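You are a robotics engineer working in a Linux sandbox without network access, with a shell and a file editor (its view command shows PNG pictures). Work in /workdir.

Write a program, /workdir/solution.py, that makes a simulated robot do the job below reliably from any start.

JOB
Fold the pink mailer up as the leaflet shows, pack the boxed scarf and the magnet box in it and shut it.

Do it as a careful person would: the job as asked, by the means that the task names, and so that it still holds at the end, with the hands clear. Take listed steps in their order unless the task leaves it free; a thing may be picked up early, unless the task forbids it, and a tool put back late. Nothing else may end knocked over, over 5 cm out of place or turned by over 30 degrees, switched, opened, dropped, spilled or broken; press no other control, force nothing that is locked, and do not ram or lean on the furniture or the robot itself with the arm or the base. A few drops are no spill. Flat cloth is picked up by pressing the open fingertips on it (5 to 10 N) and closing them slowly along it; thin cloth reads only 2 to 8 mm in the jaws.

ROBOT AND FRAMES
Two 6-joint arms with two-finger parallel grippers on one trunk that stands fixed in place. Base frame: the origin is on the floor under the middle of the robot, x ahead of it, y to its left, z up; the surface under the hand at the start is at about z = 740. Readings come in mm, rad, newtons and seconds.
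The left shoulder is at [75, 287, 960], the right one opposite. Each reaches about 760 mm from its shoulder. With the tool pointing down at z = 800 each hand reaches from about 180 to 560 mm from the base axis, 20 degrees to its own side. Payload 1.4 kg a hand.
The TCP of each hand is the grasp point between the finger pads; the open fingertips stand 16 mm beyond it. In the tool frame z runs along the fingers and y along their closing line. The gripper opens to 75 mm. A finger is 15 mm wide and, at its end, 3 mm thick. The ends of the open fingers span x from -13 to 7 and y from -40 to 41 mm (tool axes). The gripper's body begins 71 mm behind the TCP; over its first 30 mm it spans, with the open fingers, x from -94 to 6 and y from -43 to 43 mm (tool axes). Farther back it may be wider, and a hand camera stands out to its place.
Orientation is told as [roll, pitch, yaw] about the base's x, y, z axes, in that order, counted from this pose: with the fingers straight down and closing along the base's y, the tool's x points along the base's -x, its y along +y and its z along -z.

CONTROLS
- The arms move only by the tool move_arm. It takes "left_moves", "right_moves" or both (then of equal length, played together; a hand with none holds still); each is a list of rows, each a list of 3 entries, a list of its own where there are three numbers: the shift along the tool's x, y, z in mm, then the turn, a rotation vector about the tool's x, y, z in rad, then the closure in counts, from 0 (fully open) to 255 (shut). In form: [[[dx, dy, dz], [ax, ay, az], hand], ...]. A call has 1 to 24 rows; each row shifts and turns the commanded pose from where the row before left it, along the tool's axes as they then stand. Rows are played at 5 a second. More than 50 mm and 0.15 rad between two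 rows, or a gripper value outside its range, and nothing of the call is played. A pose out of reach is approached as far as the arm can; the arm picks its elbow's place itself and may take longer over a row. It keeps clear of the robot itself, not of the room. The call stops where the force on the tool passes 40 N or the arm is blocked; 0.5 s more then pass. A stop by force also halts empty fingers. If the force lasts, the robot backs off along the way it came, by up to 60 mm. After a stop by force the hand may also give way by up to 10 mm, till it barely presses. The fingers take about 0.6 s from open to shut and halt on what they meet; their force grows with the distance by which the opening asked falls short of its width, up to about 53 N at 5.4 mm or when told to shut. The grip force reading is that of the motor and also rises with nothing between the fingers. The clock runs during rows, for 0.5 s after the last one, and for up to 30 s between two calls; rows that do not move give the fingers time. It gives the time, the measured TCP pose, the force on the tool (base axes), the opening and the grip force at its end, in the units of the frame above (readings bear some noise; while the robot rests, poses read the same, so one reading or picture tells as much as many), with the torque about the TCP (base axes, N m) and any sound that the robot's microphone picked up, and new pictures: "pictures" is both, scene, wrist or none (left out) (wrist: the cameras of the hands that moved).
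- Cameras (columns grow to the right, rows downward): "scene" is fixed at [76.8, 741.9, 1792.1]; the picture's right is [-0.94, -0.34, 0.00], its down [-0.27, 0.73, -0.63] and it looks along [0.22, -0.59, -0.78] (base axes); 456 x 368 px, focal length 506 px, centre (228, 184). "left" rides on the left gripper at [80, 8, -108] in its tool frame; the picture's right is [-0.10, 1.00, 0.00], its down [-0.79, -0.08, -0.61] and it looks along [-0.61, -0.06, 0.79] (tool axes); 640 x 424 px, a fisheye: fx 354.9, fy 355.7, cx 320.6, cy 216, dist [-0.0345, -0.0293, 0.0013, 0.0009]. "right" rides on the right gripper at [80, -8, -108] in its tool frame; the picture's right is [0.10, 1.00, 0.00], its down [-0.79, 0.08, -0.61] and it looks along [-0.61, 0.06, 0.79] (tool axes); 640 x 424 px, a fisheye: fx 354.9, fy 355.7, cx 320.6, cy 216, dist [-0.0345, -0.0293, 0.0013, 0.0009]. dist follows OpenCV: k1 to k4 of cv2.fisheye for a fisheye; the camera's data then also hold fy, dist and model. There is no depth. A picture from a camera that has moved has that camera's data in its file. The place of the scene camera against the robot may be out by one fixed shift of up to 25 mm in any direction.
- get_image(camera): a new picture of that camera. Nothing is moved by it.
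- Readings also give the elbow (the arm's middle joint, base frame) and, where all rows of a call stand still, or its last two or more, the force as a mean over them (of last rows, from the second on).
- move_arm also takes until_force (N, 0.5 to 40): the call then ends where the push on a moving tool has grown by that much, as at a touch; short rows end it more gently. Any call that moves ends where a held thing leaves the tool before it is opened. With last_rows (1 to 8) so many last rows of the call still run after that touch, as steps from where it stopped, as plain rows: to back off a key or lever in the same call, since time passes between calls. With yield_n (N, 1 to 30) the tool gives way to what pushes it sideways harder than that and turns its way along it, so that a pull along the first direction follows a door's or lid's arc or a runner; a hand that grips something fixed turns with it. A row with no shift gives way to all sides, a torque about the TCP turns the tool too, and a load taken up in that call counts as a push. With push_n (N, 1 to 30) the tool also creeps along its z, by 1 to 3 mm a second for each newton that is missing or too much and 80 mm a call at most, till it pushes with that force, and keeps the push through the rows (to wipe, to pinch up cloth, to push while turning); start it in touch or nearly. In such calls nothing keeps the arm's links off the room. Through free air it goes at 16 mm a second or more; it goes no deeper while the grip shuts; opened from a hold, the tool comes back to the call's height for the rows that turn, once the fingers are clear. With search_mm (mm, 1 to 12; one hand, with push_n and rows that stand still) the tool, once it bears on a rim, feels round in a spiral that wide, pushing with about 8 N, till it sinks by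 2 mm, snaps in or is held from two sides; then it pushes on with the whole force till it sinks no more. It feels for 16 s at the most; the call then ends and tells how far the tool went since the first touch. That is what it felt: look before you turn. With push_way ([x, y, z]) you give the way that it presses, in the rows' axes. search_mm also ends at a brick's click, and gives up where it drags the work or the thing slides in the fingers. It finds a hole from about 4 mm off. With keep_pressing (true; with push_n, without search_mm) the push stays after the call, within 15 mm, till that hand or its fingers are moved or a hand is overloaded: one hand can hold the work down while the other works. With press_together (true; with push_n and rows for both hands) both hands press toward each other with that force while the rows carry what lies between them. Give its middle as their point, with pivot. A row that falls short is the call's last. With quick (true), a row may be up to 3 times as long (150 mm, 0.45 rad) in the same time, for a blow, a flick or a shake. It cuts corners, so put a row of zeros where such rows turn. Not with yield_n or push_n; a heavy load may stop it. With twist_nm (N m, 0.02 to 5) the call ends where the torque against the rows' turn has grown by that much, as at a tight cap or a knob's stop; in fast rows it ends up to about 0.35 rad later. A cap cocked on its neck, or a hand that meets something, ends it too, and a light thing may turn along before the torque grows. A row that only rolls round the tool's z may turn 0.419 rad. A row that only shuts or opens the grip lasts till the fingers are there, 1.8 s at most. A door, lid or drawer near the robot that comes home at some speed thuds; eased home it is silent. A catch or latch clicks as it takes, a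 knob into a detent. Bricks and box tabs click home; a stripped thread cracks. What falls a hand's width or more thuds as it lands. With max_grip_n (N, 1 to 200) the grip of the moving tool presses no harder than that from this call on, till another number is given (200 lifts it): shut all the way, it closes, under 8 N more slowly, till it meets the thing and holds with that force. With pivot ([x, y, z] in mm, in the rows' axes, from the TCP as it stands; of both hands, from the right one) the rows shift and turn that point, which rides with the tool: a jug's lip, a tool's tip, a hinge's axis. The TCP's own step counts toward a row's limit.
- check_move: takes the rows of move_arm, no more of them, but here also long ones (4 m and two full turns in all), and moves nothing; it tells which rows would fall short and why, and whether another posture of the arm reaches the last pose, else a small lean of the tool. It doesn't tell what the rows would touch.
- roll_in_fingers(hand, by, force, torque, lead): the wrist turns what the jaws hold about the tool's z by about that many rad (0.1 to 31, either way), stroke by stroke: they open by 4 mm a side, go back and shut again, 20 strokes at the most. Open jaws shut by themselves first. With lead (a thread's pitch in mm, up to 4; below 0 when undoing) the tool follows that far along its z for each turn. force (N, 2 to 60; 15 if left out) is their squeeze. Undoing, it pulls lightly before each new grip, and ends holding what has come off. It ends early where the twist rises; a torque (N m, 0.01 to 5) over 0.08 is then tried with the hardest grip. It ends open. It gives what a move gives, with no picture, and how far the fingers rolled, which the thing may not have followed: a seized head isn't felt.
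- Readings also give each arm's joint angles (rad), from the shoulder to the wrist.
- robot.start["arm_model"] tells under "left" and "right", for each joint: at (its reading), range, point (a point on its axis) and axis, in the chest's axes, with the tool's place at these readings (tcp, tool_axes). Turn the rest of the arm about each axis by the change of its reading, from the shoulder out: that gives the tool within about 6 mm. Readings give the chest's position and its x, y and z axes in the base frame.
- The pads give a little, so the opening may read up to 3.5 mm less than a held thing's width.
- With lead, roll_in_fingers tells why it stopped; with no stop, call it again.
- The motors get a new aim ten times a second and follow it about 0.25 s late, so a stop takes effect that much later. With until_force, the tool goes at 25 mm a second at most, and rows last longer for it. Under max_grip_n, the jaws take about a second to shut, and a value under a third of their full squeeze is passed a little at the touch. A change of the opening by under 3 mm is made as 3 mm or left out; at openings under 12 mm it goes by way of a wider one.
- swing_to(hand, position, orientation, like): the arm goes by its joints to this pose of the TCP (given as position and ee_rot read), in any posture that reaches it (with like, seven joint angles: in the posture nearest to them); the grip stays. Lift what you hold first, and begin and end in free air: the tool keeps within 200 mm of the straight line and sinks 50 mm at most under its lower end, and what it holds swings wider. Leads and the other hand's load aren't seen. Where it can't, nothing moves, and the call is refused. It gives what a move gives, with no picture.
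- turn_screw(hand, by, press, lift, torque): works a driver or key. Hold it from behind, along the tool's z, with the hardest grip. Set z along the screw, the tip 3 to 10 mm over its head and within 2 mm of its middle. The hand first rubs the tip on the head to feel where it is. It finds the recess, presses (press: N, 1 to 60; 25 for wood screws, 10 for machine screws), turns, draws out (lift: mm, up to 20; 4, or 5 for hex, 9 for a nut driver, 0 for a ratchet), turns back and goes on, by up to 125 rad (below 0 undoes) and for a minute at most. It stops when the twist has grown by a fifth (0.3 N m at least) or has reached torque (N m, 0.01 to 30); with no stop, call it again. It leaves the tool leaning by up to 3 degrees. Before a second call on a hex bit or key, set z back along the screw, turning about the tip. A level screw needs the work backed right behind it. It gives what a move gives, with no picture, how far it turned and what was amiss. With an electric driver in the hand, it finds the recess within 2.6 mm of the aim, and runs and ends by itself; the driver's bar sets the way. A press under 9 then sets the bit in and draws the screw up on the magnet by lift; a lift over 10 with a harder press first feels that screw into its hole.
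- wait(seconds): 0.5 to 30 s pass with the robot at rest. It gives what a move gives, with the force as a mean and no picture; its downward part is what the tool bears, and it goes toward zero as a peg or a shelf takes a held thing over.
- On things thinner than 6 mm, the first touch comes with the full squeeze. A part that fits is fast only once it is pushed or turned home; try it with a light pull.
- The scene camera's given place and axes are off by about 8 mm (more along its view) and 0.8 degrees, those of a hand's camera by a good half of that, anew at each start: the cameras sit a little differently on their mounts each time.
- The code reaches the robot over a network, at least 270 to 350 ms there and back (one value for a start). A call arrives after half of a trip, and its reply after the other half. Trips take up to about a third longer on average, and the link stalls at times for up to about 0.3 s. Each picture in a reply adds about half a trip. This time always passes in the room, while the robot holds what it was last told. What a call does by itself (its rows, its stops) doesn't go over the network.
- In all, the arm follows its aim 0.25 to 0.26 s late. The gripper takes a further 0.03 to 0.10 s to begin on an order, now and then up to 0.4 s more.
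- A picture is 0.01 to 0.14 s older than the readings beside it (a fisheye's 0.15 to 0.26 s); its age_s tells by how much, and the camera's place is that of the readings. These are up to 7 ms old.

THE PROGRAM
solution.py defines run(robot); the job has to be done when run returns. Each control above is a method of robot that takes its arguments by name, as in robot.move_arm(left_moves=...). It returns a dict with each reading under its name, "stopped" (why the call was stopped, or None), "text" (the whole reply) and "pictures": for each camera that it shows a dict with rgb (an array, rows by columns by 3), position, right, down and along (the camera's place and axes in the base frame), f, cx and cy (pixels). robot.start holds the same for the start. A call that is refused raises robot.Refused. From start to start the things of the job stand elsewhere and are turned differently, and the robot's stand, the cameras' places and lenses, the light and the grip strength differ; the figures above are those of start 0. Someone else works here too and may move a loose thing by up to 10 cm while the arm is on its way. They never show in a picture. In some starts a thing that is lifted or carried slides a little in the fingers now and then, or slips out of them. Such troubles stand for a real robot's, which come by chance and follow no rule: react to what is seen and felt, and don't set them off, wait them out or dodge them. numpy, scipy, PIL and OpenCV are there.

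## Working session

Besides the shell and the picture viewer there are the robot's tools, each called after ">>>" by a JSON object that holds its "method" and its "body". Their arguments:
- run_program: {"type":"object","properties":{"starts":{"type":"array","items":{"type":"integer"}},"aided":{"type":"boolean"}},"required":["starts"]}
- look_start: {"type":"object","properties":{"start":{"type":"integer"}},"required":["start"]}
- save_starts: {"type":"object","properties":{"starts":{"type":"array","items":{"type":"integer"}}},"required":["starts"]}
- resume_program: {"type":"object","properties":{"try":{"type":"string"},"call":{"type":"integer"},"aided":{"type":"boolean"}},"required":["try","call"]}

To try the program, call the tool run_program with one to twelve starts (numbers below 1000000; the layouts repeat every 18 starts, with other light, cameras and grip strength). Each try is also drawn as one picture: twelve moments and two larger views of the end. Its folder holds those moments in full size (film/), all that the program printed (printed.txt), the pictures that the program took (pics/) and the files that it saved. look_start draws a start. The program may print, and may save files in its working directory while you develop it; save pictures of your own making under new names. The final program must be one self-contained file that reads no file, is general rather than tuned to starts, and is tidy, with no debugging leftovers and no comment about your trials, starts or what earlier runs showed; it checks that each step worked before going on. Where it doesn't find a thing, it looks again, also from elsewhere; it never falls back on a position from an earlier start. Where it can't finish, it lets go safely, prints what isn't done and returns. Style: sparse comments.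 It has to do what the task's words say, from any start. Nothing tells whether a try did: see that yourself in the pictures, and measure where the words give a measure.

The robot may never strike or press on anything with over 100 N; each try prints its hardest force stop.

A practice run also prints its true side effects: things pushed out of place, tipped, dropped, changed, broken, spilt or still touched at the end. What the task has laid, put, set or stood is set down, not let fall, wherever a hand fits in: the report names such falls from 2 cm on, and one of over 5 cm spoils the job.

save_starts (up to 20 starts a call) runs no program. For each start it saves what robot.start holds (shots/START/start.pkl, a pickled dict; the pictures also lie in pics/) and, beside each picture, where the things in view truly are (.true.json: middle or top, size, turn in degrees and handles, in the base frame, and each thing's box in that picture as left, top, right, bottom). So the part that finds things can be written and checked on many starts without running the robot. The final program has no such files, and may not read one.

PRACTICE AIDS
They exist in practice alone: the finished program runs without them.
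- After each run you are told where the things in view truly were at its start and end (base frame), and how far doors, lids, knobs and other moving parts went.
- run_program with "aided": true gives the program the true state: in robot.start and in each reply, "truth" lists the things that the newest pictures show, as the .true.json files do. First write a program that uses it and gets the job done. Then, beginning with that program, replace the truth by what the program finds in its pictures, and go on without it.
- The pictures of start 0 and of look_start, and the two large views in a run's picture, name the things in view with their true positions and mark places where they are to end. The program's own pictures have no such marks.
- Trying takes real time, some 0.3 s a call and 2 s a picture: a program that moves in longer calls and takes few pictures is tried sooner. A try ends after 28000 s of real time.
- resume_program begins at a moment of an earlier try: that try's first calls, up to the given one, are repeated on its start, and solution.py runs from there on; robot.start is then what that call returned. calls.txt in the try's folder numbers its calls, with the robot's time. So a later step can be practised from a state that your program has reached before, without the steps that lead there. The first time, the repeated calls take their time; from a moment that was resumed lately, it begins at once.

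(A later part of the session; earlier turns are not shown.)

```bash
cd /workdir && cat dev/eye.py; cat dev/var.py dev/f2.sh; cat tmp/v.sh tmp/l.sh tmp/o.sh; cat tmp/pl.py
```

```text
NAMES = list(PANELS)
SLOTS = [vec((17.6 * a, 79.3 * b, 1), (38.9 * a, 79.3 * b, 1), (38.9 * a, 83.5 * b, 1), (17.6 * a, 83.5 * b, 1))
         for a in (1, -1) for b in (1, -1)]


def rim_samples(pitch=4.5):
    """Rows of panel, x, y, outward normal, and the panel across a crease (-1 at a cut edge, -2 at a slot)."""
    rows = []
    loops = [(name, vec(*PANELS[name][3]), 1) for name in NAMES] + [('floor', slot, -1) for slot in SLOTS]
    for name, loop, sense in loops:
        ends = np.roll(loop, -1, 0)
        turn = sense * np.sign((loop[:, 0] * ends[:, 1] - loop[:, 1] * ends[:, 0]).sum())
        near = [n for n in NAMES if name == PANELS[n][0] or n == PANELS[name][0]]
        for a, b in zip(loop, ends):
            d = b[:2] - a[:2]
            out, count = unit([d[1], -d[0]]) * turn, max(1, round(np.linalg.norm(d) / pitch))
            for k in range(count):
                p = a[:2] + d * (k + .5) / count
                across = [NAMES.index(n) for n in near if not a[2] and
                          cv2.pointPolygonTest(np.float32(PANELS[n][3])[:, :2].copy(), tuple(p + out), False) > 0]
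                rows.append([NAMES.index(name), *p, *out, across[0] if across else -1 if sense > 0 else -2])
    return np.array(rows)


def half_planes():
    out = np.tile(vec(0, 0, -1), (len(NAMES), 12, 1))
    for k, name in enumerate(NAMES):
        hull = cv2.convexHull(np.float32(PANELS[name][3])[:, :2].copy())[:, 0].astype(float)
        for i, (a, b) in enumerate(zip(hull, np.roll(hull, -1, 0))):
            n = unit([b[1] - a[1], a[0] - b[0]])
            out[k, i] = *n, -n @ a
    return out


def lineage(name):
    return [] if name == 'floor' else [name] + lineage(PANELS[name][0])


RIM, BOUNDS = rim_samples(), half_planes()
OWNER, ACROSS = RIM[:, 0].astype(int), RIM[:, 5].astype(int)
MOVES = np.array([[c in lineage(n) for c in CREASES] for n in NAMES])


def crossings(eye, points, F):
    """For each panel, how far beyond each point (mm) the sight line meets it; nan where it misses."""
    e = np.einsum('kji,kj->ki', F[:, :3, :3], eye - F[:, :3, 3]) - [0, 0, CARD / 2]
    far = np.linalg.norm(points - eye, axis=1)
    d = ((points - eye) / far[:, None]) @ F[:, :3, :3]
    t = -e[:, None, 2] / (d[..., 2] + 1e-9)
    at = e[:, None, :2] + d[..., :2] * t[..., None]
    inside = (at @ BOUNDS[:, :, :2].transpose(0, 2, 1) + BOUNDS[:, None, :, 2]).max(-1) < 0
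    return np.where(inside & (t > 0), t - far, np.nan)


def strip(img, at, normal, steps):
    P = (at[:, None] + normal[:, None] * steps[:, None]).astype('float32')
    return cv2.remap(img, P[..., 0], P[..., 1], cv2.INTER_LINEAR)


class Sight:
    """Fits the camera's place and the crease angles to the mailer's edges in one picture."""

    def __init__(self, view):
        self.view = view
        rgb = cv2.GaussianBlur(view.rgb.astype('float32'), (0, 0), .7)
        dark = (rgb.max(-1) < 80) & (rgb[..., 0] - rgb[..., 1] < 16)
        dark = cv2.morphologyEx(dark.astype('uint8'), cv2.MORPH_OPEN, np.ones((7, 7)))
        dark = cv2.dilate(dark, np.ones((7, 7)))
        dark[:3], dark[-3:], dark[:, :3], dark[:, -3:] = 1, 1, 1, 1
        gain = np.maximum(1, 320 / (rgb[..., 0] + rgb[..., 1] + 30))
        self.layers = np.dstack([(rgb[..., 0] - rgb[..., 1]) * gain, rgb[..., 1], 1 - dark]).astype('float32')

    def outline(self, camera, angles):
        """The rim samples that should show as edges, their places and what lies behind them."""
        F = np.array(list(fold(dict(zip(CREASES, angles))).values()))
        eye, R = camera[:3, 3], F[OWNER, :3, :3]
        height = np.einsum('ki,ki->k', F[:, :3, 2], eye - F[:, :3, 3]) - CARD / 2
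        local = np.c_[RIM[:, 1:3], CARD * (height[OWNER] > 0)]
        P = np.einsum('nij,nj->ni', R, local) + F[OWNER, :3, 3]
        out = np.einsum('nij,nj->ni', R[:, :, :2], RIM[:, 3:5])
        along = np.cross(out, R[:, :, 2])
        ray = P - eye
        far = np.linalg.norm(ray, axis=1)
        side = np.cross(along, ray)
        side *= (np.sign((side * out).sum(1)) / np.linalg.norm(side, axis=1))[:, None]
        keep = (ACROSS < 0) | (height[OWNER] * height[ACROSS] < 0)
        keep &= (abs(height[OWNER]) > .1 * far) & (ray @ camera[:3, 2] > .3 * far)
        i = np.flatnonzero(keep)
        inner = crossings(eye, P[i] - .8 * out[i], F)
        inner[OWNER[i], np.arange(len(i))] = np.nan
        i = i[~(inner < 1).any(0)]
        beyond = crossings(eye, P[i] + 2.5 * side[i], F)
        clear = ~(beyond < -3).any(0)
        bare = np.isnan(beyond).all(0) | (ACROSS[i] == -2)
        faced = (ACROSS[i] == -1) & ((ray[i] * out[i]).sum(1) < -.35 * far[i])
        i, bare, faced = i[clear], bare[clear], faced[clear]
        return i, local[i], along[i], side[i], bare | faced

    def place(self, camera, angles, i, local):
        F = np.array(list(fold(dict(zip(CREASES, angles))).values()))
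        P = np.einsum('nij,nj->ni', F[OWNER[i], :3, :3], local) + F[OWNER[i], :3, 3]
        return F, P, self.view.project(apply(inv(camera), P))

    def match(self, camera, angles, reach):
        i, local, along, side, pink = self.outline(camera, angles)
        _, P, at = self.place(camera, angles, i, local)
        t, s = (self.view.project(apply(inv(camera), P + d)) - at for d in (along, side))
        n = np.c_[-t[:, 1], t[:, 0]] / (np.linalg.norm(t, axis=1)[:, None] + 1e-9)
        n *= np.sign((n * s).sum(1))[:, None]
        steps = np.arange(-reach - 1, reach + 1.01, .5)
        g = strip(self.layers, at, n, steps)
        drop = g[:, :-4] - g[:, 4:]
        edge = np.where(pink[:, None], drop[..., 0] / 14, np.hypot(drop[..., 0], drop[..., 1]) / 9)
        edge *= (g[:, 2:-2, 2] > .9) & (g[:, :-4, 0] > 12)
        k = np.clip((np.sqrt(np.maximum(edge, 0)) * (1 - .4 * (steps[2:-2] / reach) ** 2)).argmax(1), 1, edge.shape[1] - 2)
        lo, mid, hi = (edge[np.arange(len(i)), k + d] for d in (-1, 0, 1))
        off = steps[2:-2][k] + .5 * np.clip((hi - lo) / (2 * (2 * mid - hi - lo) + 1e-6), -.5, .5)
        shown = g[:, len(steps) // 2, 2] > .9
        return i, local, n, at + n * off[:, None], off, (mid > 1) * np.where(pink, 1, .5), shown * np.where(pink, 1, .5)

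    def fit(self, camera, angles, loose, spread, reaches, guess=None):
        """loose: how far the camera may be out (mm); spread: how far each angle may be from its guess (degrees)."""
        first, guess = camera, angles if guess is None else guess
        sigma = np.r_[[loose * .004] * 3, [loose] * 3, spread]
        for reach in reaches:
            i, local, n, found, _, weight, _ = self.match(camera, angles, reach)
            for _ in range(3):
                F, P, at = self.place(camera, angles, i, local)
                r = ((at - found) * n).sum(1)
                grad = np.stack([((self.view.project(apply(inv(camera), P + d)) - at) * n).sum(1)
                                 for d in np.eye(3) * .1], 1) * 10
                axes = np.array([F[k + 1, :3, :3] @ [*PANELS[c][2], 0] for k, c in enumerate(CREASES)])
                hinges = np.array([apply(F[k + 1], [*PANELS[c][1], CARD / 2]) for k, c in enumerate(CREASES)])
                bend = np.cross(P, grad) @ axes.T - grad @ np.cross(axes, hinges).T
                J = np.c_[-np.cross(P - camera[:3, 3], grad), -grad, np.radians(bend) * MOVES[OWNER[i]]]
                w = weight / (1 + (r / (reach / 5)) ** 2) / (reach / 2) ** 2
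                error = np.r_[rv(camera[:3, :3] @ first[:3, :3].T), camera[:3, 3] - first[:3, 3], angles - guess]
                H = J.T @ (J * w[:, None]) + np.diag(sigma ** -2)
                x = np.linalg.solve(H, -J.T @ (r * w) - error / sigma ** 2)
                camera, angles = frame(rm(x[:3]) @ camera[:3, :3], camera[:3, 3] + x[3:6]), angles + x[6:]
        i, _, _, _, off, weight, shown = self.match(camera, angles, 3)
        hits = weight * (abs(off) < 1.3)
        return dict(camera=camera, angles=angles, doubt=np.sqrt(np.diag(np.linalg.inv(H)))[6:],
                    hits=np.bincount(OWNER[i], hits, len(NAMES)), shown=np.bincount(OWNER[i], shown, len(NAMES)))

    def score(self, camera, angles, near=2.5):
        *_, off, weight, shown = self.match(camera, angles, 5)
        return 1.6 * weight @ (1 - (off / near) ** 2 / 2).clip(0) - .6 * shown.sum()

    def read(self, camera, guess, loose, spread):
        """Fit the mailer, trying each uncertain crease over its whole range."""
        fit = self.fit(camera, guess, loose, spread.clip(0, 8), (30, 20, 12, 8, 5))
        camera, angles = fit['camera'], fit['angles']
        for k in np.flatnonzero(spread > 5):
            trials = np.tile(angles, (1 + round(spread[k] * 1.6), 1))
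            trials[1:, k] = guess[k] + spread[k] * np.linspace(-2.4, 2.4, len(trials) - 1)
            angles = max(trials, key=lambda a: self.score(camera, a) - ((a[k] - guess[k]) / spread[k]) ** 2)
        fit = self.fit(camera, angles, loose, spread, (8, 5, 3, 3), guess)
        return {**fit, 'score': self.score(fit['camera'], fit['angles'], 1.5)}


def nominal_lens(s):
    along = unit([-.6088, -.0596 * s, .7911])
    right = unit([-.0975 * s, .9952, 0])
    right = unit(right - along * (right @ along))
    return frame(np.c_[right, np.cross(along, right), along], [80, 7.8 * s + 1, -107.5])


def finger_outline(opening):
    corners = vec((9.1, 21.6, -58), (9.1, 21.4, -52), (9.1, 6, -15.2), (9.1, 1.44, 10.75), (9.1, -.9, 10.75),
                  (-2.9, -.9, 10.75), (-32.8, .15, -25))
    rows = []
    for s in (1, -1):
        V = (corners + [0, opening / 2, 0]) * [1, s, 1]
        for a, b, n in zip(V, V[1:], (3, 14, 10, 1, 4, 14) if opening > 30 else (3, 14, 10, 1)):
            rows += [np.r_[a + (b - a) * (k + 1) / (n + 1), unit(b - a) * s] for k in range(n)]
    return np.array(rows)


def find_lens(s, shots):
    """The camera's place on the gripper, from the fingers' outline in (picture, opening) pairs."""
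    base = nominal_lens(s)

    def lens(x):
        return frame(rm(x[:3] * .002) @ base[:3, :3], base[:3, 3] + x[3:])

    def shown(view, rows, x):
        at = view.project(apply(inv(lens(x)), rows[:, :3]))
        t = view.project(apply(inv(lens(x)), rows[:, :3] + rows[:, 3:])) - at
        n = np.c_[-t[:, 1], t[:, 0]] / np.linalg.norm(t, axis=1)[:, None]
        return at + n * .55, n

    def misfit(x, matches):
        return np.concatenate([((shown(view, rows, x)[0] - found) * n).sum(1) * good
                               for view, rows, found, n, good in matches] + [x * .25])

    x = np.zeros(6)
    for reach in (26, 14, 8, 5, 3):
        matches, steps = [], np.arange(-reach, reach + .01, .25)
        for view, opening in shots:
            rows = finger_outline(opening)
            at, n = shown(view, rows, x)
            g = strip(cv2.GaussianBlur(view.rgb.astype('float32'), (0, 0), .7), at, n, steps)
            rise = g[:, 6:] - g[:, :-6]
            edge = np.linalg.norm(rise, axis=-1) * (rise.sum(-1) > 0)
            matches.append((view, rows, at + n * steps[3:-3][edge.argmax(1)][:, None], n, edge.max(1) > 20))
        x = least_squares(misfit, x, loss='soft_l1', f_scale=reach / 8, args=(matches,)).x
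    return lens(x)


def hull_mask(view, lens, solids):
    """1 where these convex solids, each given by its corners in the tool's frame, show in the hand's camera."""
    mask = np.zeros(view.rgb.shape[:2], 'uint8')
    for V in solids:
        at = view.project(apply(inv(lens), (V[:, None] + V).reshape(-1, 3) / 2))
        cv2.fillConvexPoly(mask, cv2.convexHull(at.round().astype('int32')), 1)
    return cv2.dilate(mask, np.ones((5, 5)))


def gripper_mask(view, lens, opening):
    finger = vec((9.5, -1, 13), (9.5, 2, 13), (-4, -1, 13), (-4, 2, 13), (9.5, -1, -20), (9.5, 7, -20), (-38, -1, -20),
                 (-38, 7, -20), (9.5, -1, -58), (9.5, 22, -52), (-97, -1, -50), (-97, 22, -50))
    body = vec(*[(x, y, z) for x in (-95, 8) for y in (-47, 47) for z in (-62, -85)])
    fingers = [(half + [0, opening / 2, 0]) * [1, s, 1] for s in (1, -1) for half in (finger[:8], finger[4:])]
    return hull_mask(view, lens, [body, *fingers])


def is_pink(rgb):
    r, g, b = np.moveaxis(np.asarray(rgb, 'float32'), -1, 0)
    return (r - g > np.minimum(.12 * g + 3, 11 + (255 - r) / 2)) & (r > 70) & (r > b) & ((r * b > 1.1 * g * g) | (b >= g))


def spot(view, camera, hidden, size, around, reach):
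    """The place of a box's top face within reach of a point at its height, and how well its four edges show."""
    layers = np.dstack([cv2.GaussianBlur(view.rgb.astype('float32'), (0, 0), .8), 1 - hidden]).astype('float32')
    to_camera, pitch = inv(camera), 2.0

    def sample(P):
        at = view.project(apply(to_camera, P)).astype('float32')
        return cv2.remap(layers, at[..., 0], at[..., 1], cv2.INTER_LINEAR)

    def step(inside, outside):
        rise = ((inside - outside)[..., :3] / (inside[..., :3] + 30)).max(-1)
        known = np.minimum(inside[..., 3], outside[..., 3]) > .9
        return np.float32(known * (np.clip(rise / .08, 0, 1) - is_pink(inside[..., :3]) - .5))

    half = [round(s / 2 / pitch) for s in size[:2]]
    n = int(reach / pitch) + half[0]
    grid, best = np.mgrid[-n:n + 1, -n:n + 1, :1][..., 0].transpose(1, 2, 0) * pitch, (-9,)
    for yaw in range(0, 180, 6):
        P = grid @ rz(yaw).T + around
        plan, sides = sample(P), []
        for axis in (0, 1):
            window = (2 * half[1] - 2, 1) if axis == 0 else (1, 2 * half[0] - 2)
            for s in (1, -1):
                edge = step(np.roll(plan, 2 * s, axis), np.roll(plan, -2 * s, axis))
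                sides.append(np.roll(cv2.blur(edge, window), -s * half[axis], axis))
        score = cv2.blur(np.mean(sides, 0) + np.min(sides, 0), (3, 3)) - 9 * (np.linalg.norm(grid, axis=-1) > reach)
        k = np.unravel_index(score.argmax(), score.shape)
        best = max(best, (score[k], yaw, *P[k]))
    t = np.linspace(-.9, .9, 14)
    rim = np.array([np.r_[a * size[0] / 2, b * size[1] / 2, 0, normal] for s in (1, -1) for u in t
                    for a, b, normal in ((s, u, (s, 0, 0)), (u, s, (0, s, 0)))])

    def place(x):
        return frame(rz(x[0]), x[1:])

    def profile(x, steps):
        return sample(apply(place(x), rim[:, None, :3] + rim[:, None, 3:] * steps[:, None]))

    def misfit(x, found, weight):
        d = (found - camera[:3, 3]) @ place(x)[:3, :3]
        eye = apply(inv(place(x)), camera[:3, 3])
        off = ((eye - d * eye[2] / d[:, 2:] - rim[:, :3]) * rim[:, 3:]).sum(1)
        return np.r_[off * weight, (x[3] - around[2]) / 4]

    x = vec(*best[1:])
    for width in (7, 4, 3):
        steps = np.arange(-width - 1, width + 1.1, .5)
        g = profile(x, steps)
        rise = ((g[:, :-4] - g[:, 4:])[..., :3] / (g[:, :-4, :3] + 30)).max(-1)
        rise *= np.minimum(g[:, :-4, 3], g[:, 4:, 3]) > .9
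        found = apply(place(x), rim[:, :3] + rim[:, 3:] * steps[2:-2][rise.argmax(1), None])
        x = least_squares(misfit, x, loss='cauchy', f_scale=width / 4, args=(found, rise.max(1) > .03)).x
    sides = step(*profile(x, vec(-2.5, 2.5)).transpose(1, 0, 2)).reshape(2, -1, 2).mean(1)
    return place(x), sides.mean() + sides.min()


def silhouette(angles):
    """Points round each panel of the mailer at these crease angles."""
    F = fold(angles)
    loops = [np.array(PANELS[n][3])[:, :2] for n in NAMES]
    loops = [np.c_[np.stack([a, (a + np.roll(a, -1, 0)) / 2], 1).reshape(-1, 2), np.full(2 * len(a), CARD / 2)] for a in loops]
    return np.vstack([apply(F[n], a) for n, a in zip(NAMES, loops)]), np.cumsum([len(a) for a in loops])[:-1]


class Shade:
    """Compares the mailer's silhouette with the pink in a picture, taken from this place in the mailer's frame."""

    def __init__(self, view, camera, hidden=0):
        self.view, self.camera, self.shrink = view, camera, 2 if view.dist is None else 4
        pink, dark = is_pink(view.rgb), view.rgb.max(-1) < 75
        vote = np.float32((1 - hidden) * np.where(pink, 1, np.where(dark, 0, -1)))
        self.vote = cv2.resize(vote, None, fx=1 / self.shrink, fy=1 / self.shrink, interpolation=cv2.INTER_AREA)
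        self.total = float(self.vote.clip(0).sum()) + 200

    def share(self, move, shape):
        at = (self.view.project(apply(inv(self.camera) @ move, shape[0])) + .5) / self.shrink - .5
        mask = np.zeros(self.vote.shape, 'uint8')
        for loop in np.split((at.clip(-999, 999) * 8).astype('int32'), shape[1]):
            cv2.fillPoly(mask, [loop], 1, shift=3)
        return float(self.vote[mask > 0].sum()) / self.total


def seek(shades, angles, reach, turns):
    """The move of the mailer on the table that suits these pictures best, and the share of their pink it explains."""
    shape = silhouette(angles)

    def move(x):
        return frame(rz(x[2]), [x[0], x[1], 0])

    def score(x):
        return np.mean([shade.share(move(x), shape) for shade in shades])

    def climb(x):
        for size in (12, 12, 12, 6, 6, 6, 3, 3, 3, 1.5, 1.5):
            x = max(x + size * np.r_[np.zeros((1, 3)), np.diag([1, 1, .4]), -np.diag([1, 1, .4])], key=score)
        return x

    shifts = np.linspace(-reach, reach, 1 + 2 * round(reach / 30))
    coarse = sorted((vec(x, y, turn) for x in shifts for y in shifts for turn in turns), key=score)
    x = max(map(climb, coarse[-4:]), key=score)
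    return move(x), score(x)


def perceive(view, hidden, camera, guess, loose, spread):
    """The best reading of a picture: from the expected place or, if that suits badly, from the silhouette's."""
    sight = Sight(view)
    fit = sight.read(camera, guess, loose, spread)
    if loose > 10 or fit['hits'].sum() < .7 * fit['shown'].sum():
        move, _ = seek([Shade(view, camera, hidden)], dict(zip(CREASES, guess)), 60, (-24, -12, 0, 12, 24))
        other = sight.read(inv(move) @ camera, guess, 8, spread)
        if other['score'] > fit['score'] + 4 + np.linalg.norm(move[:2, 3]) / loose:
            return other
    return fit
# python dev/var.py script from until tags [override ...]: replica runs, two at a time; the last override's states are kept with SAVE=1
import sys,io,contextlib,os,re
os.environ['OMP_NUM_THREADS']=os.environ['OPENBLAS_NUM_THREADS']='1'
exec(open('/workdir/dev/rep.py').read()); use(sys.argv[1])
CASES=dict(a=dict(at=(381,-130),mu=(.8,.45),mp=1.3,seed=0),b=dict(at=(481,20),mu=(.8,.45),mp=1.3,seed=1),c=dict(at=(331,-80),mu=(1.1,.45),mp=1.0,seed=2),d=dict(at=(381,70),mu=(.9,.35),mp=1.15,seed=3),
  e=dict(at=(431,-30),mu=(1.,.55),mp=1.4,seed=4),f=dict(at=(431,20),mu=(.8,.4),mp=1.1,seed=5),g=dict(at=(481,-80),mu=(1.,.45),mp=1.2,seed=6),h=dict(at=(431,-130),mu=(.9,.5),mp=1.2,seed=7))
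frm,until,tags=sys.argv[2:5]; overs=sys.argv[5:] or ['']
def one(t):
    tag,over=t; buf=io.StringIO()
    with contextlib.redirect_stdout(buf):
        exec(over,globals()); np.set_printoptions(precision=1, suppress=True, linewidth=170)
        j=fresh(**CASES[tag]) if frm=='-' else resumed(pickle.load(open(f'/workdir/tmp/st_{tag}_{frm}.pkl','rb')))
        if 'PRE' in globals(): PRE(j)
        try: body(j,until)
        except Trouble as e: print('=== TROUBLE',e,[f.name for f in traceback.extract_tb(e.__traceback__)][3:],brief(j.robot.truth)); print('   hits',' '.join(f'{k}={v[0]:.0f}@{v[1]}' for k, v in j.robot.r.hits.items()))
        except Exception: print('=== '+traceback.format_exc(limit=-3))
    if over==overs[-1]:
        if os.environ.get('SAVE','1')=='1':
            for z in j.states: pickle.dump(z,open(f'/workdir/tmp/st_{tag}_{z["done"]}.pkl','wb'))
        pickle.dump((j.robot.r.dump(),j.robot.r.film),open(f'/workdir/tmp/film_{tag}.pkl','wb'))
    open(f'/workdir/tmp/{tag}.txt','w').write(buf.getvalue())
    keep=os.environ.get('SHOW','===|hits|!')
    return '\n'.join(tag+' '+l[:int(os.environ.get('W',230))] for l in buf.getvalue().split('\n') if re.search(keep,l) and l.strip()!='hits')
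import multiprocessing as mp
with mp.get_context('fork').Pool(2,maxtasksperchild=1) as P:
    jobs=[(t,o) for o in overs for t in tags]
    for (t,o),r in zip(jobs,P.imap(one,jobs,1)):
        if t==tags[0] and o: print('##',o[:150])
        print(r,flush=True)
sed 's/\(outer\|top\|inner\|fear\|bear\)[LR]-\?[0-9\/]* *//g; s/front\(89\|90\) //; s/back\(89\|90\) //; s/ tilt 0//; s/ moved \[[^]]*\]//; s/  */ /g; s/\[ /[/g; s/wing/w/g; s/tuck\([0-9-]\)/t\1/g; s/[^ ]*=[0-2]@[0-9]* *//g; s/, /,/g'
# v.sh run from to
sed -n "/=== $2/,/=== ${3:-zzz}/p" runs/$1/out.txt | sed 's/\.0\b//g; s/ tilt 0//; s/ moved \[[^]]*\]//; s/ est .*//; s/wing[LR]-[0-9]* //; s/  */ /g; s/\[ /[/g; s/fear/f/g; s/bear/b/g; s/outer/o/g; s/inner/i/g; s/top/t/g; s/front/F/; s/back/B/; s/, /,/g' | cut -c1-${W:-190}
# l.sh run from to : compact, without side-wall angles
sed -n "/=== $2/,/=== ${3:-zzz}/p" runs/$1/out.txt | sed 's/\.0\b//g; s/ tilt 0//; s/ moved \[[^]]*\]//; s/\(outer\|top\|inner\|fear\|bear\)[LR]-\?[0-9\/]* //g; s/  */ /g; s/\[ /[/g; s/front\(89\|90\) //; s/front/F/; s/back/B/; s/wing/w/g; s/tuck\([0-9-]\)/t\1/g; s/, /,/g; s/ est \[/ e[/; s/; the commanded.*//; s/(the readings.*//; s/the force on the tool passed its limit//' | cut -c1-${W:-170}
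# o.sh run [grep]: whole log, compact
sed 's/\.0\b//g; s/ tilt 0//; s/ moved \[[^]]*\]//; s/\(outer\|top\|inner\|fear\|bear\)[LR]-\?[0-9\/]* //g; s/  */ /g; s/\[ /[/g; s/front\(89\|90\) //; s/front/F/; s/back/B/; s/wing/w/g; s/tuck\([0-9-]\)/t\1/g; s/, /,/g; s/ est \[/ e[/; s/; the commanded.*//; s/(the readings.*//' runs/$1/out.txt | grep -E "${2:-.}" | cut -c1-${W:-200}
import os; os.environ['OMP_NUM_THREADS']=os.environ['OPENBLAS_NUM_THREADS']='1'
exec(open('/workdir/dev/off.py').read()); cv2.setNumThreads(1)
Z=[]
for r in sorted(glob.glob('/workdir/runs/039_*')):
    S=shots(r.split('/')[-1])
    for k,z in enumerate(S):
        if z.get('by',[''])[-1]=='place' and 43<z['opening']<55 and S[k+1].get('note')=='down': Z.append((r[-7:],z,[y for y in S[k+1:] if y.get('note','').startswith('inside')][0]))
def one(i):
    r,z,after=Z[i]; view=View(z['pic']); s=1 if z['arm']=='left' else -1; name='boxed scarf' if z['opening']>50 else 'magnet box'; L,W,H=ITEMS[name]
    own=lambda C: apply(C@inv(z['lens']),TIP)*[1,s,1]
    G=pose((0,0,4),0,CARRY_LEAN,90); V=apply(inv(G),vec(*[(x*(W/2+2),y*(L/2+5),u) for x in(1,-1) for y in(1,-1) for u in(-3,H+3)]))
    view.rgb=view.rgb*(1-hull_mask(view,z['lens'],[V]))[...,None]
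    sp=vec(*z['spread'].values()); sp=np.minimum(np.hypot(sp,WANDER),np.maximum(sp,4*WANDER))
    f=perceive(view,gripper_mask(view,z['lens'],z['opening']),z['camera'],vec(*z['prior'].values()),max(z['drift'],5),sp)
    t=after['things']; M=frame(rz(t['pink mailer']['yaw']+90),t['pink mailer']['centre'])
    return f"{r} {z['n']} {name[:5]} old {own(z['fit']['camera'])-own(z['camera'])} {z['fit']['hits'].sum():.0f}/{z['fit']['shown'].sum():.0f} new {own(f['camera'])-own(z['camera'])} {f['hits'].sum():.0f}/{f['shown'].sum():.0f} landed {apply(inv(M),vec(*t[name]['centre']))*[1,s,1]} yaw {(t[name]['yaw']-t['pink mailer']['yaw']+90)%180-90:.0f}"
import multiprocessing as mp
with mp.get_context('fork').Pool(2) as P: print('\n'.join(x for x in P.map(one,range(len(Z))) if x))
```

```bash
cd /workdir && sed -n 350,392p dev/job.py; cat dev/x10.py dev/x11.py dev/rep.py dev/off.py; ls runs | tail -20; sed -n 1,208p dev/sim.py | cut -c1-260
```

```text
        self.note(arm, 'roll', False)

    def raise_side(self, arm):
        """One finger slides under the side and pushes it up against the ears."""
        for square in (85, 89, 91, 91):
            self.fold_ears(arm, 84, square)
            self.lift_side(arm)
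            arm.go(astride(-13, 238, 60, 27, 25), astride(-13, 232, 16, 27, 38), opening=0, still=2)
            self.look(arm)
            arm.settle(astride(-13, 224, 7, 27, 38), 1)
            self.follow(arm, RAISE)
            arm.expect(outer=(85, 7), top=(33, 9), inner=(6, 4))
            self.look(arm, dict(outer=55, top=65), dict(outer=16, top=75), dict(outer=0, top=10))
            if arm.angle('outer') > 68:
                return
            arm.go(shifted(arm.pose(), (-10, 35, 55)), step=15)
            arm.expect(outer=(arm.angle('outer') * .4, 12), top=(arm.angle('top') * .5, 14), inner=(2, 4))
        raise Trouble('a side wall would not rise')

    def fold_side(self, arm):
        """Roll the inner wall over the ears, start its tabs in their slots and press them home from the ridge."""
        self.raise_side(arm)
        self.heard = ''
        for roll in (ROLL, REROLL, REROLL, REROLL, REROLL):
            self.follow(arm, roll)
            self.start_tabs(arm)
            arm.expect(outer=(90, 1), top=(78, 4), inner=(102, 4), fear=(90, 1), bear=(90, 1))
            self.over_ridge(arm, -28, 82, 17, 5, 2, dict(outer=52, top=53, inner=66))
            if arm.angle('outer') > 75:
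                for force in (5, 11, 17, 22):
                    arm.press(force, rows=5 if force < 9 else 3)
                    self.note(arm, f'ridge {force}', False)
                arm.rise(18)
            if self.heard.count('click') > 1:
                return arm.expect(top=(86, 3), inner=(94, 3), front=(89, 2), back=(89, 2))
        raise Trouble('a side wall did not latch')

    def start_tabs(self, arm):
        """A light pinch brings the tabs over their slots, and sliding down the wall draws them in."""
        self.follow(arm, PINCH, 2)
        arm.set_grip(0, rows=5, max_grip_n=16)
        self.note(arm, 'pinched', False)
        if 6 < arm.opening < 12:
exec(open('/workdir/dev/x9.py').read().replace('def run(robot)', 'def run0(robot)'))
def run(robot):
    def b(j):
        names = [f.__name__ for f in STEPS]; f = STEPS[names.index(j.done) + 1]; f(j); j.mark(f.__name__)
    harness(robot, b)

def run(robot):
    j = Job(robot)
    for X in (408, 465):
        j.mailer = frame(p=(X, 0, TABLE + 0))
        for lid, sl, sr in ((5, 55, 55), (5, 62, 48), (18, 50, 50), (18, 57, 43), (35, 38, 38)):
            ws = [60] + list(range(80, 118, 3)); rows = {}
            for arm, slant in zip(j.arms, (sl, sr)):
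                A = arm.aim; rows[arm.name + '_moves'] = m = []
                for w in ws:
                    B = j.mailer @ arm.own(flap_pinch(flap('wingL', 89, lid, w), 66, 38, slant)); d = inv(A) @ B; A = B
                    m.append([d[:3, 3].tolist(), rv(d[:3, :3]).tolist(), 246])
            try: t = robot.check_move(**rows)['text']
            except robot.Refused as e: t = 'REFUSED ' + str(e)
            print(X, lid, sl, sr, t[:330].replace('\n', ' | '))
# exec this to run the program's parts in the replica
exec(open('/workdir/dev/sim.py').read())
_N=NAMES
for _f in ('eye','rig','job','dev'): exec(compile(open(f'/workdir/dev/{_f}.py').read(),_f,'exec'))
def use(f): exec(compile(open(f'/workdir/dev/{f}.py').read(),f,'exec'),globals())
def fresh(**kw):
    s=Sim(**kw); return Dev(s)
def resumed(z):
    j=Dev(Sim.load(z['sim'])); j.restore(z); return j
def preset(j,rest=None,**a):
    s=j.robot.r
    for n,v in a.items():
        k=CREASES.index(n); s.d.qpos[s.ca[k]]=math.radians(v); s.z['rest'][k]=u=v if rest is None else rest; s.z['mx'][k]=10+.8*abs(u)
    s.wait(.5)
# offline: load the program's parts without the replica
for _f in ('kin','cam','model','eye','rig','job','dev'): exec(compile(open(f'/workdir/dev/{_f}.py').read(),_f,'exec'))
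def shots(run): return pickle.load(open(f'/workdir/runs/{run}/shots.pkl','rb'))
def grid(ims,cols,out='/workdir/tmp/a.png'):
    ims=list(ims)
    while len(ims)%cols and len(ims)>cols: ims.append(ims[0]*0)
    cv2.imwrite(out,np.vstack([np.hstack(ims[i:i+cols]) for i in range(0,len(ims),cols)]))
def label(im,t): im=np.ascontiguousarray(im); cv2.putText(im,str(t),(4,16),0,.55,(0,255,255),2); return im
037_start9
038_start0
038_start12
038_start13
038_start3
038_start7
038_start9
039_start0
039_start1
039_start10
039_start12
039_start13
039_start16
039_start2
039_start3
039_start7
039_start9
040_start0
041_start1
042_start1
# my own rough replica of the cell, for designing motions
import mujoco, copy, pickle
from scipy.spatial import ConvexHull
exec(''.join(open('/workdir/dev/'+f+'.py').read() for f in ('kin','cam','model')))
KP=vec(300,300,300,28,18,12); DEAD=np.radians([.08,.25,.2,.55,.55,.5])
NAMES={'front':'front wall','back':'back wall','lid':'lid','tuck':'tuck flap'}
for a,b in (('left','L'),('right','R')): NAMES.update({v+b:a+' '+k for k,v in (('front ear','fear'),('back ear','bear'),('outer wall','outer'),('wall top','top'),('inner wall','inner'),('lid wing','wing'))})
LEN={'front':170,'back':170,'lid':155,'tuck':144,'fear':55,'bear':55,'outer':110,'top':103,'inner':102,'wing':95}
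def S(v,k=1e-3): return ' '.join('%.6g'%(x*k) for x in np.ravel(v))
def finger_hulls(s):
    sec=[(14.5,-3,7.5,1.6),(12.5,-6,9,2.4),(-15,-36,9,6),(-36,-60,9,13),(-50,-96,9,21),(-57,-96,9,22)]
    out=[]
    for grp in (sec[:3],sec[2:4],sec[3:]):
        out.append([(x,s*y,z) for z,a,b,t in grp for x in (a,b) for y in (0,t)])
    return out
def build(M,items,mu):
    asset='';n=[0]
    def mesh(P,**kw):
        nonlocal asset; n[0]+=1; asset+=f'<mesh name="m{n[0]}" vertex="{S(P)}"/>'
        return f'<geom type="mesh" mesh="m{n[0]}" '+' '.join(f'{k}="{v}"' for k,v in kw.items())+'/>'
    def panel(name):
        par,at,axis,ol=PANELS[name]; ol=np.array(ol,float)[:,:2]
        heavy=2 if name in('floor','lid','back') else 20 if 'ear' in name else 8
        x=f'<body name="{name}" gravcomp="{1-1/heavy}"'+(f' pos="{S(M[:3,3])}" euler="0 0 {math.atan2(M[1,0],M[0,0])}"><freejoint/>' if par is None else '>')
        if par: x+=f'<joint name="{name}" pos="{S([*at,CARD/2])}" axis="{axis[0]} {axis[1]} 0" armature="1e-4" damping="8e-3" range="-2 3.08" frictionloss=".01" solimpfriction="0.999 0.9999 0.001" solreffriction="0.003 1"/>'
        x+=mesh([(*p,z) for p in ol for z in (0,CARD)],name=name,density=190*heavy,contype=1,conaffinity=15,rgba='1 .6 .7 1')
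        return x+''.join(panel(k) for k in CREASES if PANELS[k][0]==name)+'</body>'
    def arm(h):
        s=SIDE[h]; ct=2 if s>0 else 4; ca=15-ct
        J=lambda i,ax:f'<joint name="{h}{i}" axis="{ax}" frictionloss="{KP[i]*DEAD[i]}" damping="{KP[i]*.06}" armature="{.05 if i<3 else .01}" solimpfriction="0.99 0.999 0.001" solreffriction="0.004 1"/>'
        G=lambda t,nm:f'<geom name="{h}_{nm}" {t} contype="{ct}" conaffinity="{ca}" density="400" rgba=".3 .3 .3 1"/>'
        cap=lambda a,b,r,nm:G(f'type="capsule" fromto="{S([*a,*b])}" size="{r/1e3}"',nm)
        box=lambda a,b,nm:G(f'type="box" pos="{S((vec(*a)+b)/2)}" size="{S((vec(*b)-a)/2)}"',nm)
        B=lambda p,e='':f'<body pos="{S(p)}" gravcomp="1" {e}>'
        x=B([60,300*s,960])+J(0,'0 0 1')+'<inertial pos="0 0 0" mass=".5" diaginertia=".001 .001 .001"/>'
        x+=B([20,0,0])+J(1,'0 1 0')+cap([0,0,30],[0,0,264],32,'upper')
        x+=B([0,0,264])+J(2,'0 1 0')+cap([0,0,0],[245,0,60],30,'fore')
        x+=B([245,0,60])+J(3,'0 1 0')+cap([0,0,0],[0,0,35],30,'w1')+G(f'type="cylinder" fromto="{S([74,0,33,74,0,89])}" size=".035"','w2')+box([0,-30,25],[74,30,45],'w3')
        x+=B([74,0,0])+J(4,'0 0 1')+J(5,'1 0 0')+'<inertial pos="0 0 0" mass=".2" diaginertia=".0002 .0002 .0002"/>'
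        x+=B(ry(90)@[44,0,166.3],f'euler="0 {math.pi/2} 0" name="{h}"')
        x+=G(f'type="cylinder" fromto="{S([-44,0,-87,-44,0,-198])}" size=".029"','motor')+box([-93,-45,-94],[6,45,-69],'rail')
        x+=cap([-20,0,-120],[70,8*s,-120],4,'stalk')+box([63,8*s-18,-132],[96,8*s+18,-102],'cam')
        for k in (1,-1):
            x+=f'<body gravcomp="1"><joint name="{h}f{k}" type="slide" axis="0 {k} 0" range="0 .0375" damping="60" armature=".5"/>'
            for i,H in enumerate(finger_hulls(k)): x+=mesh(H,name=f'{h}_fing{k}_{i}',contype=ct,conaffinity=ca,friction=f'{mu[0]} .003 .0001',condim=4,density=500,rgba='.2 .2 .2 1')
            for i,(a,b) in enumerate([(-2,13),(6.5,13),(-9,5),(7.5,5),(-18,-5),(7.5,-5),(-30,-20),(7.5,-20),(-1,-5)]): x+=f'<geom name="{h}_fing{k}_0p{i}" type="sphere" size=".001" pos="{S([a,k*.8,b])}" contype="{ct}" conaffinity="1" friction="{mu[0]} .003 .00
            x+='</body>'
        return x+'</body>'*6
    w=f'<geom name="table" type="box" pos="{S([M[0,3]-140+400,0,720])}" size=".4 .8 .02" contype="8" conaffinity="7" rgba=".6 .75 .6 1"/>'
    w+='<geom name="slab" type="box" pos=".0575 0 .8625" size=".1175 .43 .0275" contype="8" conaffinity="7" rgba=".2 .2 .2 1"/>'
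    w+=f'<geom name="leaflet" type="box" pos="{S([M[0,3]+310+80,M[1,3],740+120])}" euler="0 .55 0" size=".003 .21 .135" contype="8" conaffinity="7" rgba=".9 .9 .8 1"/>'
    w+=panel('floor')+arm('left')+arm('right')
    for nm,(p,yaw,size,col) in items.items():
        w+=f'<body name="{nm}" pos="{S([*p,740+size[2]/2])}" euler="0 0 {math.radians(yaw)}"><freejoint/><geom name="{nm}" type="box" size="{S(size,5e-4)}" mass=".04" contype="1" conaffinity="15" rgba="{col} 1"/></body>'
    act=''.join(f'<position joint="{h}{i}" kp="{KP[i]}"/>' for h in SIDE for i in range(6))+''.join(f'<position joint="{h}f1" kp="40000" forcerange="-106 106"/>' for h in SIDE)
    eq=''.join(f'<joint joint1="{h}f1" joint2="{h}f-1" solref=".003 1"/>' for h in SIDE)
    eq+=''.join(f'<joint name="k{n}" joint1="{n}" polycoef="{math.pi/2} 0 0 0 0" active="false" solref=".01 1"/>' for n in CREASES if n[:-1] in('outer','top','inner'))
    eq+=''.join(f'<joint name="k{n}" joint1="{n}" polycoef="{math.radians(89.5)} 0 0 0 0" active="false" solref=".02 1"/>' for n in ('front','back'))
    ex=''.join(f'<exclude body1="outer{k}" body2="inner{k}"/>' for k in 'LR')
    return mujoco.MjModel.from_xml_string(f'<mujoco><compiler angle="radian"/><option timestep=".001" integrator="implicitfast" cone="elliptic" impratio="10"><flag multiccd="enable"/></option><default><geom friction="{mu[1]} .002 .0001" solref=".004 1" solimp=
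def q2m(h,q): s=SIDE[h]; return vec(-s*q[0],q[1],q[2]-math.pi/2,q[3],s*(q[4]-math.pi/2),-s*q[5])
def m2q(h,m): s=SIDE[h]; return vec(-s*m[0],m[1],m[2]+math.pi/2,m[3],s*m[4]+math.pi/2,-s*m[5])
def jacob(h,q):
    T=links(h,q)[-1]; J=np.zeros((6,6))
    for i in range(6):
        U=links(h,q+np.eye(6)[i]*1e-5)[-1]; J[:3,i]=(U[:3,3]-T[:3,3])/1e-2; D=U[:3,:3]@T[:3,:3].T; J[3:,i]=vec(D[2,1],D[0,2],D[1,0])/1e-5
    return J
class Sim:
    class Refused(Exception): pass
    rev=45
    def __init__(s,at=(431,20),seed=0,mp=.5,mu=(1.2,.45),off=1.5,yaw=0):
        s.args=dict(at=at,seed=seed,mp=mp,mu=mu,off=off,yaw=yaw)
        s.rng=r=np.random.default_rng(seed); M=frame(rz(yaw),[*at,740]); at=vec(*at)
        s.items={'boxed scarf':(at+[r.uniform(25,80),r.uniform(325,370)],r.uniform(-118,-60),(120,54,18),'.5 .6 .9'),'magnet box':(at+[r.uniform(27,70),-320],r.uniform(-110,-70),(72,46,16),'.9 .85 .7')}
        s.m=m=build(M,s.items,mu); s.d=d=mujoco.MjData(m)
        s.adr={h:m.joint(h+'0').qposadr[0] for h in SIDE}
        s.cj=[m.joint(n).id for n in CREASES]; s.ca=m.jnt_qposadr[s.cj]
        s.Mp=mp*1e-3*np.array([LEN[n.rstrip('LR')] for n in CREASES])*r.uniform(.96,1.04,16)
        s.z=z=dict(mx=np.zeros(16),rest=np.zeros(16),off={h:np.radians(r.normal(size=6)*off) for h in SIDE},cmd={},g={h:0 for h in SIDE},keep={},lim={h:200 for h in SIDE})
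        for h,p in (('left',[262,75,1008]),('right',[285,-174,1007])):
            z['cmd'][h]=frame(R0,p); a=s.adr[h]; d.qpos[a:a+6]=q2m(h,joints(h,z['cmd'][h])[0]+z['off'][h]); d.qpos[a+6:a+8]=.0375; s.aim(h,z['cmd'][h],0)
        s.hits={}; s.film=[]; s.sound=[]; s.tick(); s.start=s.reply(); s.calls=0
    def dump(s): return pickle.dumps((s.args,s.d.qpos.copy(),s.d.ctrl.copy(),s.d.eq_active.copy(),s.d.time,s.z))
    @staticmethod
    def load(b):
        a,qp,ct,eq,t,z=pickle.loads(b); a['mu']=globals().get('MU',a['mu']); s=Sim(**a); s.d.qpos[:]=qp; s.d.ctrl[:]=ct; s.d.eq_active[:len(eq)]=eq; s.d.time=t; s.z=z; s.d.qvel[:]=0; s.tick(); s.start=s.reply(); return s
    def aim(s,h,T,g):
        q,sl=joints(h,T); i=0 if h=='left' else 1
        s.d.ctrl[6*i:6*i+6]=q2m(h,np.clip(q,LIMITS[:,0],LIMITS[:,1])+s.z['off'][h])
        now=s.d.qpos[s.adr[h]+6]; want=.0375*(1-g/255)-(.003 if g>=255 else 0); c=s.d.ctrl[12+i]
        s.d.ctrl[12+i]=max(np.clip(want,c-.00125,c+.00125) if s.d.time else want,now-s.z['lim'][h]*2/40000-.00005); return sl
    def q(s,h): a=s.adr[h]; return m2q(h,s.d.qpos[a:a+6])
    def read(s,h): return links(h,s.q(h)-s.z['off'][h])[-1]
    def force(s,h):
        i=0 if h=='left' else 1; tau=KP*(s.q(h)-m2q(h,s.d.ctrl[6*i:6*i+6])); return np.linalg.solve(jacob(h,s.q(h)).T,tau)
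    def touch(s,h):
        b=s.m.body(h).id; mujoco.mj_rnePostConstraint(s.m,s.d); return s.d.cfrc_ext[b:b+3,3:].sum(0)
    def angles(s): return dict(zip(CREASES,np.degrees(s.d.qpos[s.ca])))
    def body(s,n): b=s.d.body(n); return frame(b.xmat.reshape(3,3).copy(),b.xpos*1e3)
    def tick(s):
        z=s.z; th=np.degrees(s.d.qpos[s.ca]); Y=np.interp(abs(th),[0,7,11,44,78,97,124,154,171],[5,6,8,25,38,45,54,68,73])
        z['rest']=np.clip(z['rest'],th-Y,th+Y); M=s.Mp*np.interp(abs(th),[0,10,20],[.7,.9,1])
        s.m.jnt_stiffness[s.cj]=M*.9/np.radians(Y); s.m.qpos_spring[s.ca]=np.radians(z['rest']); s.m.dof_frictionloss[s.m.jnt_dofadr[s.cj]]=M*.1
        if s.d.eq_active[s.m.eq('kouterL').id] and s.d.eq_active[s.m.eq('kouterR').id]: s.d.eq_active[-2:]=1
        mujoco.mj_step(s.m,s.d,20)
        A=dict(zip(CREASES,th))
        for k in 'LR':
            if A['outer'+k]>80 and A['top'+k]+A['inner'+k]>165 and not s.d.eq_active[s.m.eq('kouter'+k).id]:
                p=apply(fold(A)['inner'+k],[0,217*(1 if k=='L' else -1),1.35])
                if abs(p[1])>79.5 and p[2]<3.5:
                    for n in ('outer','top','inner'): s.d.eq_active[s.m.eq('k'+n+k).id]=1
                    s.sound.append('click, click')
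        if round(s.d.time*50)%3==0:
            f=np.zeros(6)
            for i,c in enumerate(s.d.contact):
                a,b=sorted((s.m.geom(c.geom1).name,s.m.geom(c.geom2).name),key=lambda n:n[:4] not in('left','righ'))
                if a[:4] in('left','righ'):
                    mujoco.mj_contactForce(s.m,s.d,i,f); a=a.replace('fing1','finger').replace('fing-1','finger').split('p')[0] if 'fing' in a else a
                    key=a[0]+a[a.index('_'):].replace('finger_','f')+':'+b
                    if f[0]>s.hits.get(key,(.3,))[0]: s.hits[key]=(f[0],len(s.film))
    def gap(s):
        if not hasattr(s,'_pairs'):
            G={h:[s.m.geom(f'{h}_{n}').id for n in ('fore','w1','w2','motor','rail','cam','fing1_1','fing-1_1','fing1_2','fing-1_2')] for h in SIDE}; s._pairs=[(a,b) for a in G['left'] for b in G['right']]
        P=s.d.geom_xpos; r=s.m.geom_rbound
        return min([(mujoco.mj_geomDistance(s.m,s.d,a,b,.06,None)*1e3,s.m.geom(a).name[5:]+'-'+s.m.geom(b).name[6:]) for a,b in s._pairs if np.linalg.norm(P[a]-P[b])<r[a]+r[b]+.05]+[(60,'')])
    def reply(s,stopped=None,text=''):
        r=dict(clock=s.d.time,stopped=stopped,text=text+''.join('\nheard: '+x for x in s.sound),pictures={}); s.sound=[]
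        for h in SIDE:
            T=s.read(h); F=s.force(h); i=0 if h=='left' else 1
            r.update({h+'_position':T[:3,3].round(1).tolist(),h+'_ee_rot':Rot.from_matrix(T[:3,:3]@R0).as_euler('xyz').round(3).tolist(),h+'_contact_force':F[:3].round(1).tolist(),h+'_wrist_torque':F[3:].round(2).tolist(),
                h+'_opening':round(max(0,s.d.qpos[s.adr[h]+6]*2e3),1),h+'_grip_force':abs(s.d.actuator_force[12+i])/2})
        r['sim']=dict(M=s.body('floor'),ang=s.angles(),hand={h:s.body(h) for h in SIDE},items={n:s.body(n) for n in s.items})
        return r
    def get_image(s,camera): s.wait(.5); return s.reply()
    def hold(s):
        for h,(n,way) in s.z['keep'].items():
            s.z['cmd'][h][:3,3]+=way*np.clip(1.5*(n+2+s.touch(h)@way),-16,16)*.02; s.aim(h,s.z['cmd'][h],s.z['g'][h])
    def wait(s,seconds):
        for i in range(int(min(seconds,2)*50)): s.hold(); s.tick()
        return s.reply()
    def move_arm(s,left_moves=None,right_moves=None,pictures='none',push_n=None,push_way=(0,0,1),keep_pressing=False,max_grip_n=None,until_force=None):
        rows={h:r for h,r in (('left',left_moves),('right',right_moves)) if r}; z=s.z; text=''; s.calls+=1
        N=len(next(iter(rows.values()))); assert 1<=N<=24
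        for h in rows:
            z['keep'].pop(h,None); assert len(rows[h])==N
            if max_grip_n: z['lim'][h]=max_grip_n
            for d,w,g in rows[h]: assert np.linalg.norm(d)<=50 and np.linalg.norm(w)<=.15 and 0<=g<=255,(d,w,g)
        way={h:z['cmd'][h][:3,:3]@unit(push_way) for h in rows}; f0={h:s.force(h)[:3] for h in rows}
        for i in range(N+3):
            sub=10 if i<N else 8
            if i<N and until_force: sub=max(10,int(max(np.linalg.norm(r[i][0]) for r in rows.values())*2))
            if i<N and any(abs(r[i][2]-z['g'][h])>60 and not np.any(r[i][:2]) for h,r in rows.items()): sub=35
            for k in range(sub):
                for h,r in rows.items():
                    if i<N:
                        if k==0: z['g'][h]=r[i][2]
                        R=rm(vec(*r[i][1])/sub); d=rm(-vec(*r[i][1])*k/sub)@r[i][0]/sub; z['cmd'][h]=z['cmd'][h]@frame(R,d)
                    if push_n: z['cmd'][h][:3,3]+=way[h]*np.clip(1.5*(push_n+2+s.touch(h)@way[h]),-16,16)*.02
                    if s.aim(h,z['cmd'][h],z['g'][h])<0 and not text: text=f'{h} hand out of reach row {i+1}'
                s.hold(); s.tick()
                if k%5==4:
                    for h in rows:
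                        F=s.touch(h)
                        if np.linalg.norm(F)>40 or (until_force and np.linalg.norm(F)>until_force):
                            for g in rows: z['cmd'][g]=s.read(g); s.aim(g,z['cmd'][g],z['g'][g])
                            s.wait(.5); return s.reply('force',f'stopped in row {i+1} ({h}) by force')
            if s.film is not None and i<N:
                s.film.append((s.d.qpos.copy(),s.calls)); g,pair=s.gap()
                if 1e-3<g<min(40,s.hits.get('GAP '+pair,(99,))[0]): s.hits['GAP '+pair]=(g,len(s.film))
        for h in rows:
            if keep_pressing: z['keep'][h]=(push_n,way[h])
            if text: z['cmd'][h]=s.read(h)
        return s.reply(None,text)
    def shapes(s):
        if not hasattr(s,'_sh'):
            s._sh=[]; m=s.m
                t,sz=m.geom_type[g],m.geom_size[g]
                if m.geom(g).name in('table',) or t==2: continue
                if t==7: i=m.geom_dataid[g]; V=m.mesh_vert[m.mesh_vertadr[i]:][:m.mesh_vertnum[i]].astype(float)
                elif t==6: V=np.array([(a,b,c) for a in(1,-1) for b in(1,-1) for c in(1,-1)])*sz
                else: V=np.array([(sz[0]*math.cos(a),sz[0]*math.sin(a),c*sz[1]) for a in np.arange(10)*.628 for c in(1,-1)])
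                H=ConvexHull(V); s._sh.append((g,V,H.simplices,H.equations[:,:3]))
        return s._sh
    def draw(s,az,el,qpos=None,size=330,span=420,at=(0,0,70),skip=('slab','leaflet')):
        d=mujoco.MjData(s.m); d.qpos[:]=s.d.qpos if qpos is None else qpos; mujoco.mj_kinematics(s.m,d)
        c=vec(*s.args['at'],740)+at; R=(rz(az)@ry(el)).T; zb=np.full((size,size),1e9,'float32'); im=np.full((size,size,3),235,'uint8'); ids=np.zeros((size,size),'uint8')
        for g,V,F,Nn in s.shapes():
            if s.m.geom(g).name in skip or s.m.geom_type[g]==2: continue
            X=d.geom_xmat[g].reshape(3,3); P=((V@X.T+d.geom_xpos[g])*1e3-c)@R.T; n=Nn@X.T@R.T; px=size/2-P[:,1:]*size/span
            col=s.m.geom_rgba[g,2::-1]*255
            if s.m.geom(g).name[:4]=='left': col=col+[90,40,10]
            if s.m.geom(g).name[:4]=='righ': col=col+[10,80,40]
            for f,nn in zip(F,n):
                if nn[0]>-1e-3: continue
                lo=np.clip(px[f].min(0).astype(int),0,size); hi=np.clip(px[f].max(0).astype(int)+2,0,size)
                if (hi<=lo).any(): continue
                mk=np.zeros((hi[1]-lo[1],hi[0]-lo[0]),'uint8'); cv2.fillConvexPoly(mk,((px[f]-lo)*16).astype('int32'),1,8,4)
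                v,u=np.mgrid[lo[1]:hi[1],lo[0]:hi[0]]; Z=P[f[0],0]+((u-px[f[0],0])*nn[1]+(v-px[f[0],1])*nn[2])*span/size/nn[0]; Z=np.clip(Z,P[f,0].min(),P[f,0].max())
                sl=np.s_[lo[1]:hi[1],lo[0]:hi[0]]; k=(mk>0)&(Z<zb[sl]); zb[sl][k]=Z[k]; im[sl][k]=np.clip(col*(.55+.45*abs(nn@unit([-.8,.3,.5]))),0,255); ids[sl][k]=g
        e=(ids!=np.roll(ids,1,0))|(ids!=np.roll(ids,1,1)); im[e]=im[e]//2
        return im
    def sheet(s,frames,views=((0,30),(-90,10)),out='/workdir/tmp/a.png',cols=5,**kw):
        T=[]
        for i in frames:
            im=np.vstack([s.draw(*v,qpos=s.film[i][0],**kw) for v in views]); cv2.putText(im,f'{i} c{s.film[i][1]}',(3,14),0,.5,(0,0,200),1); T.append(im)
        while len(T)%cols and len(T)>cols: T.append(T[0]*0)
        cv2.imwrite(out,np.vstack([np.hstack(T[i:i+cols]) for i in range(0,len(T),cols)]))
```

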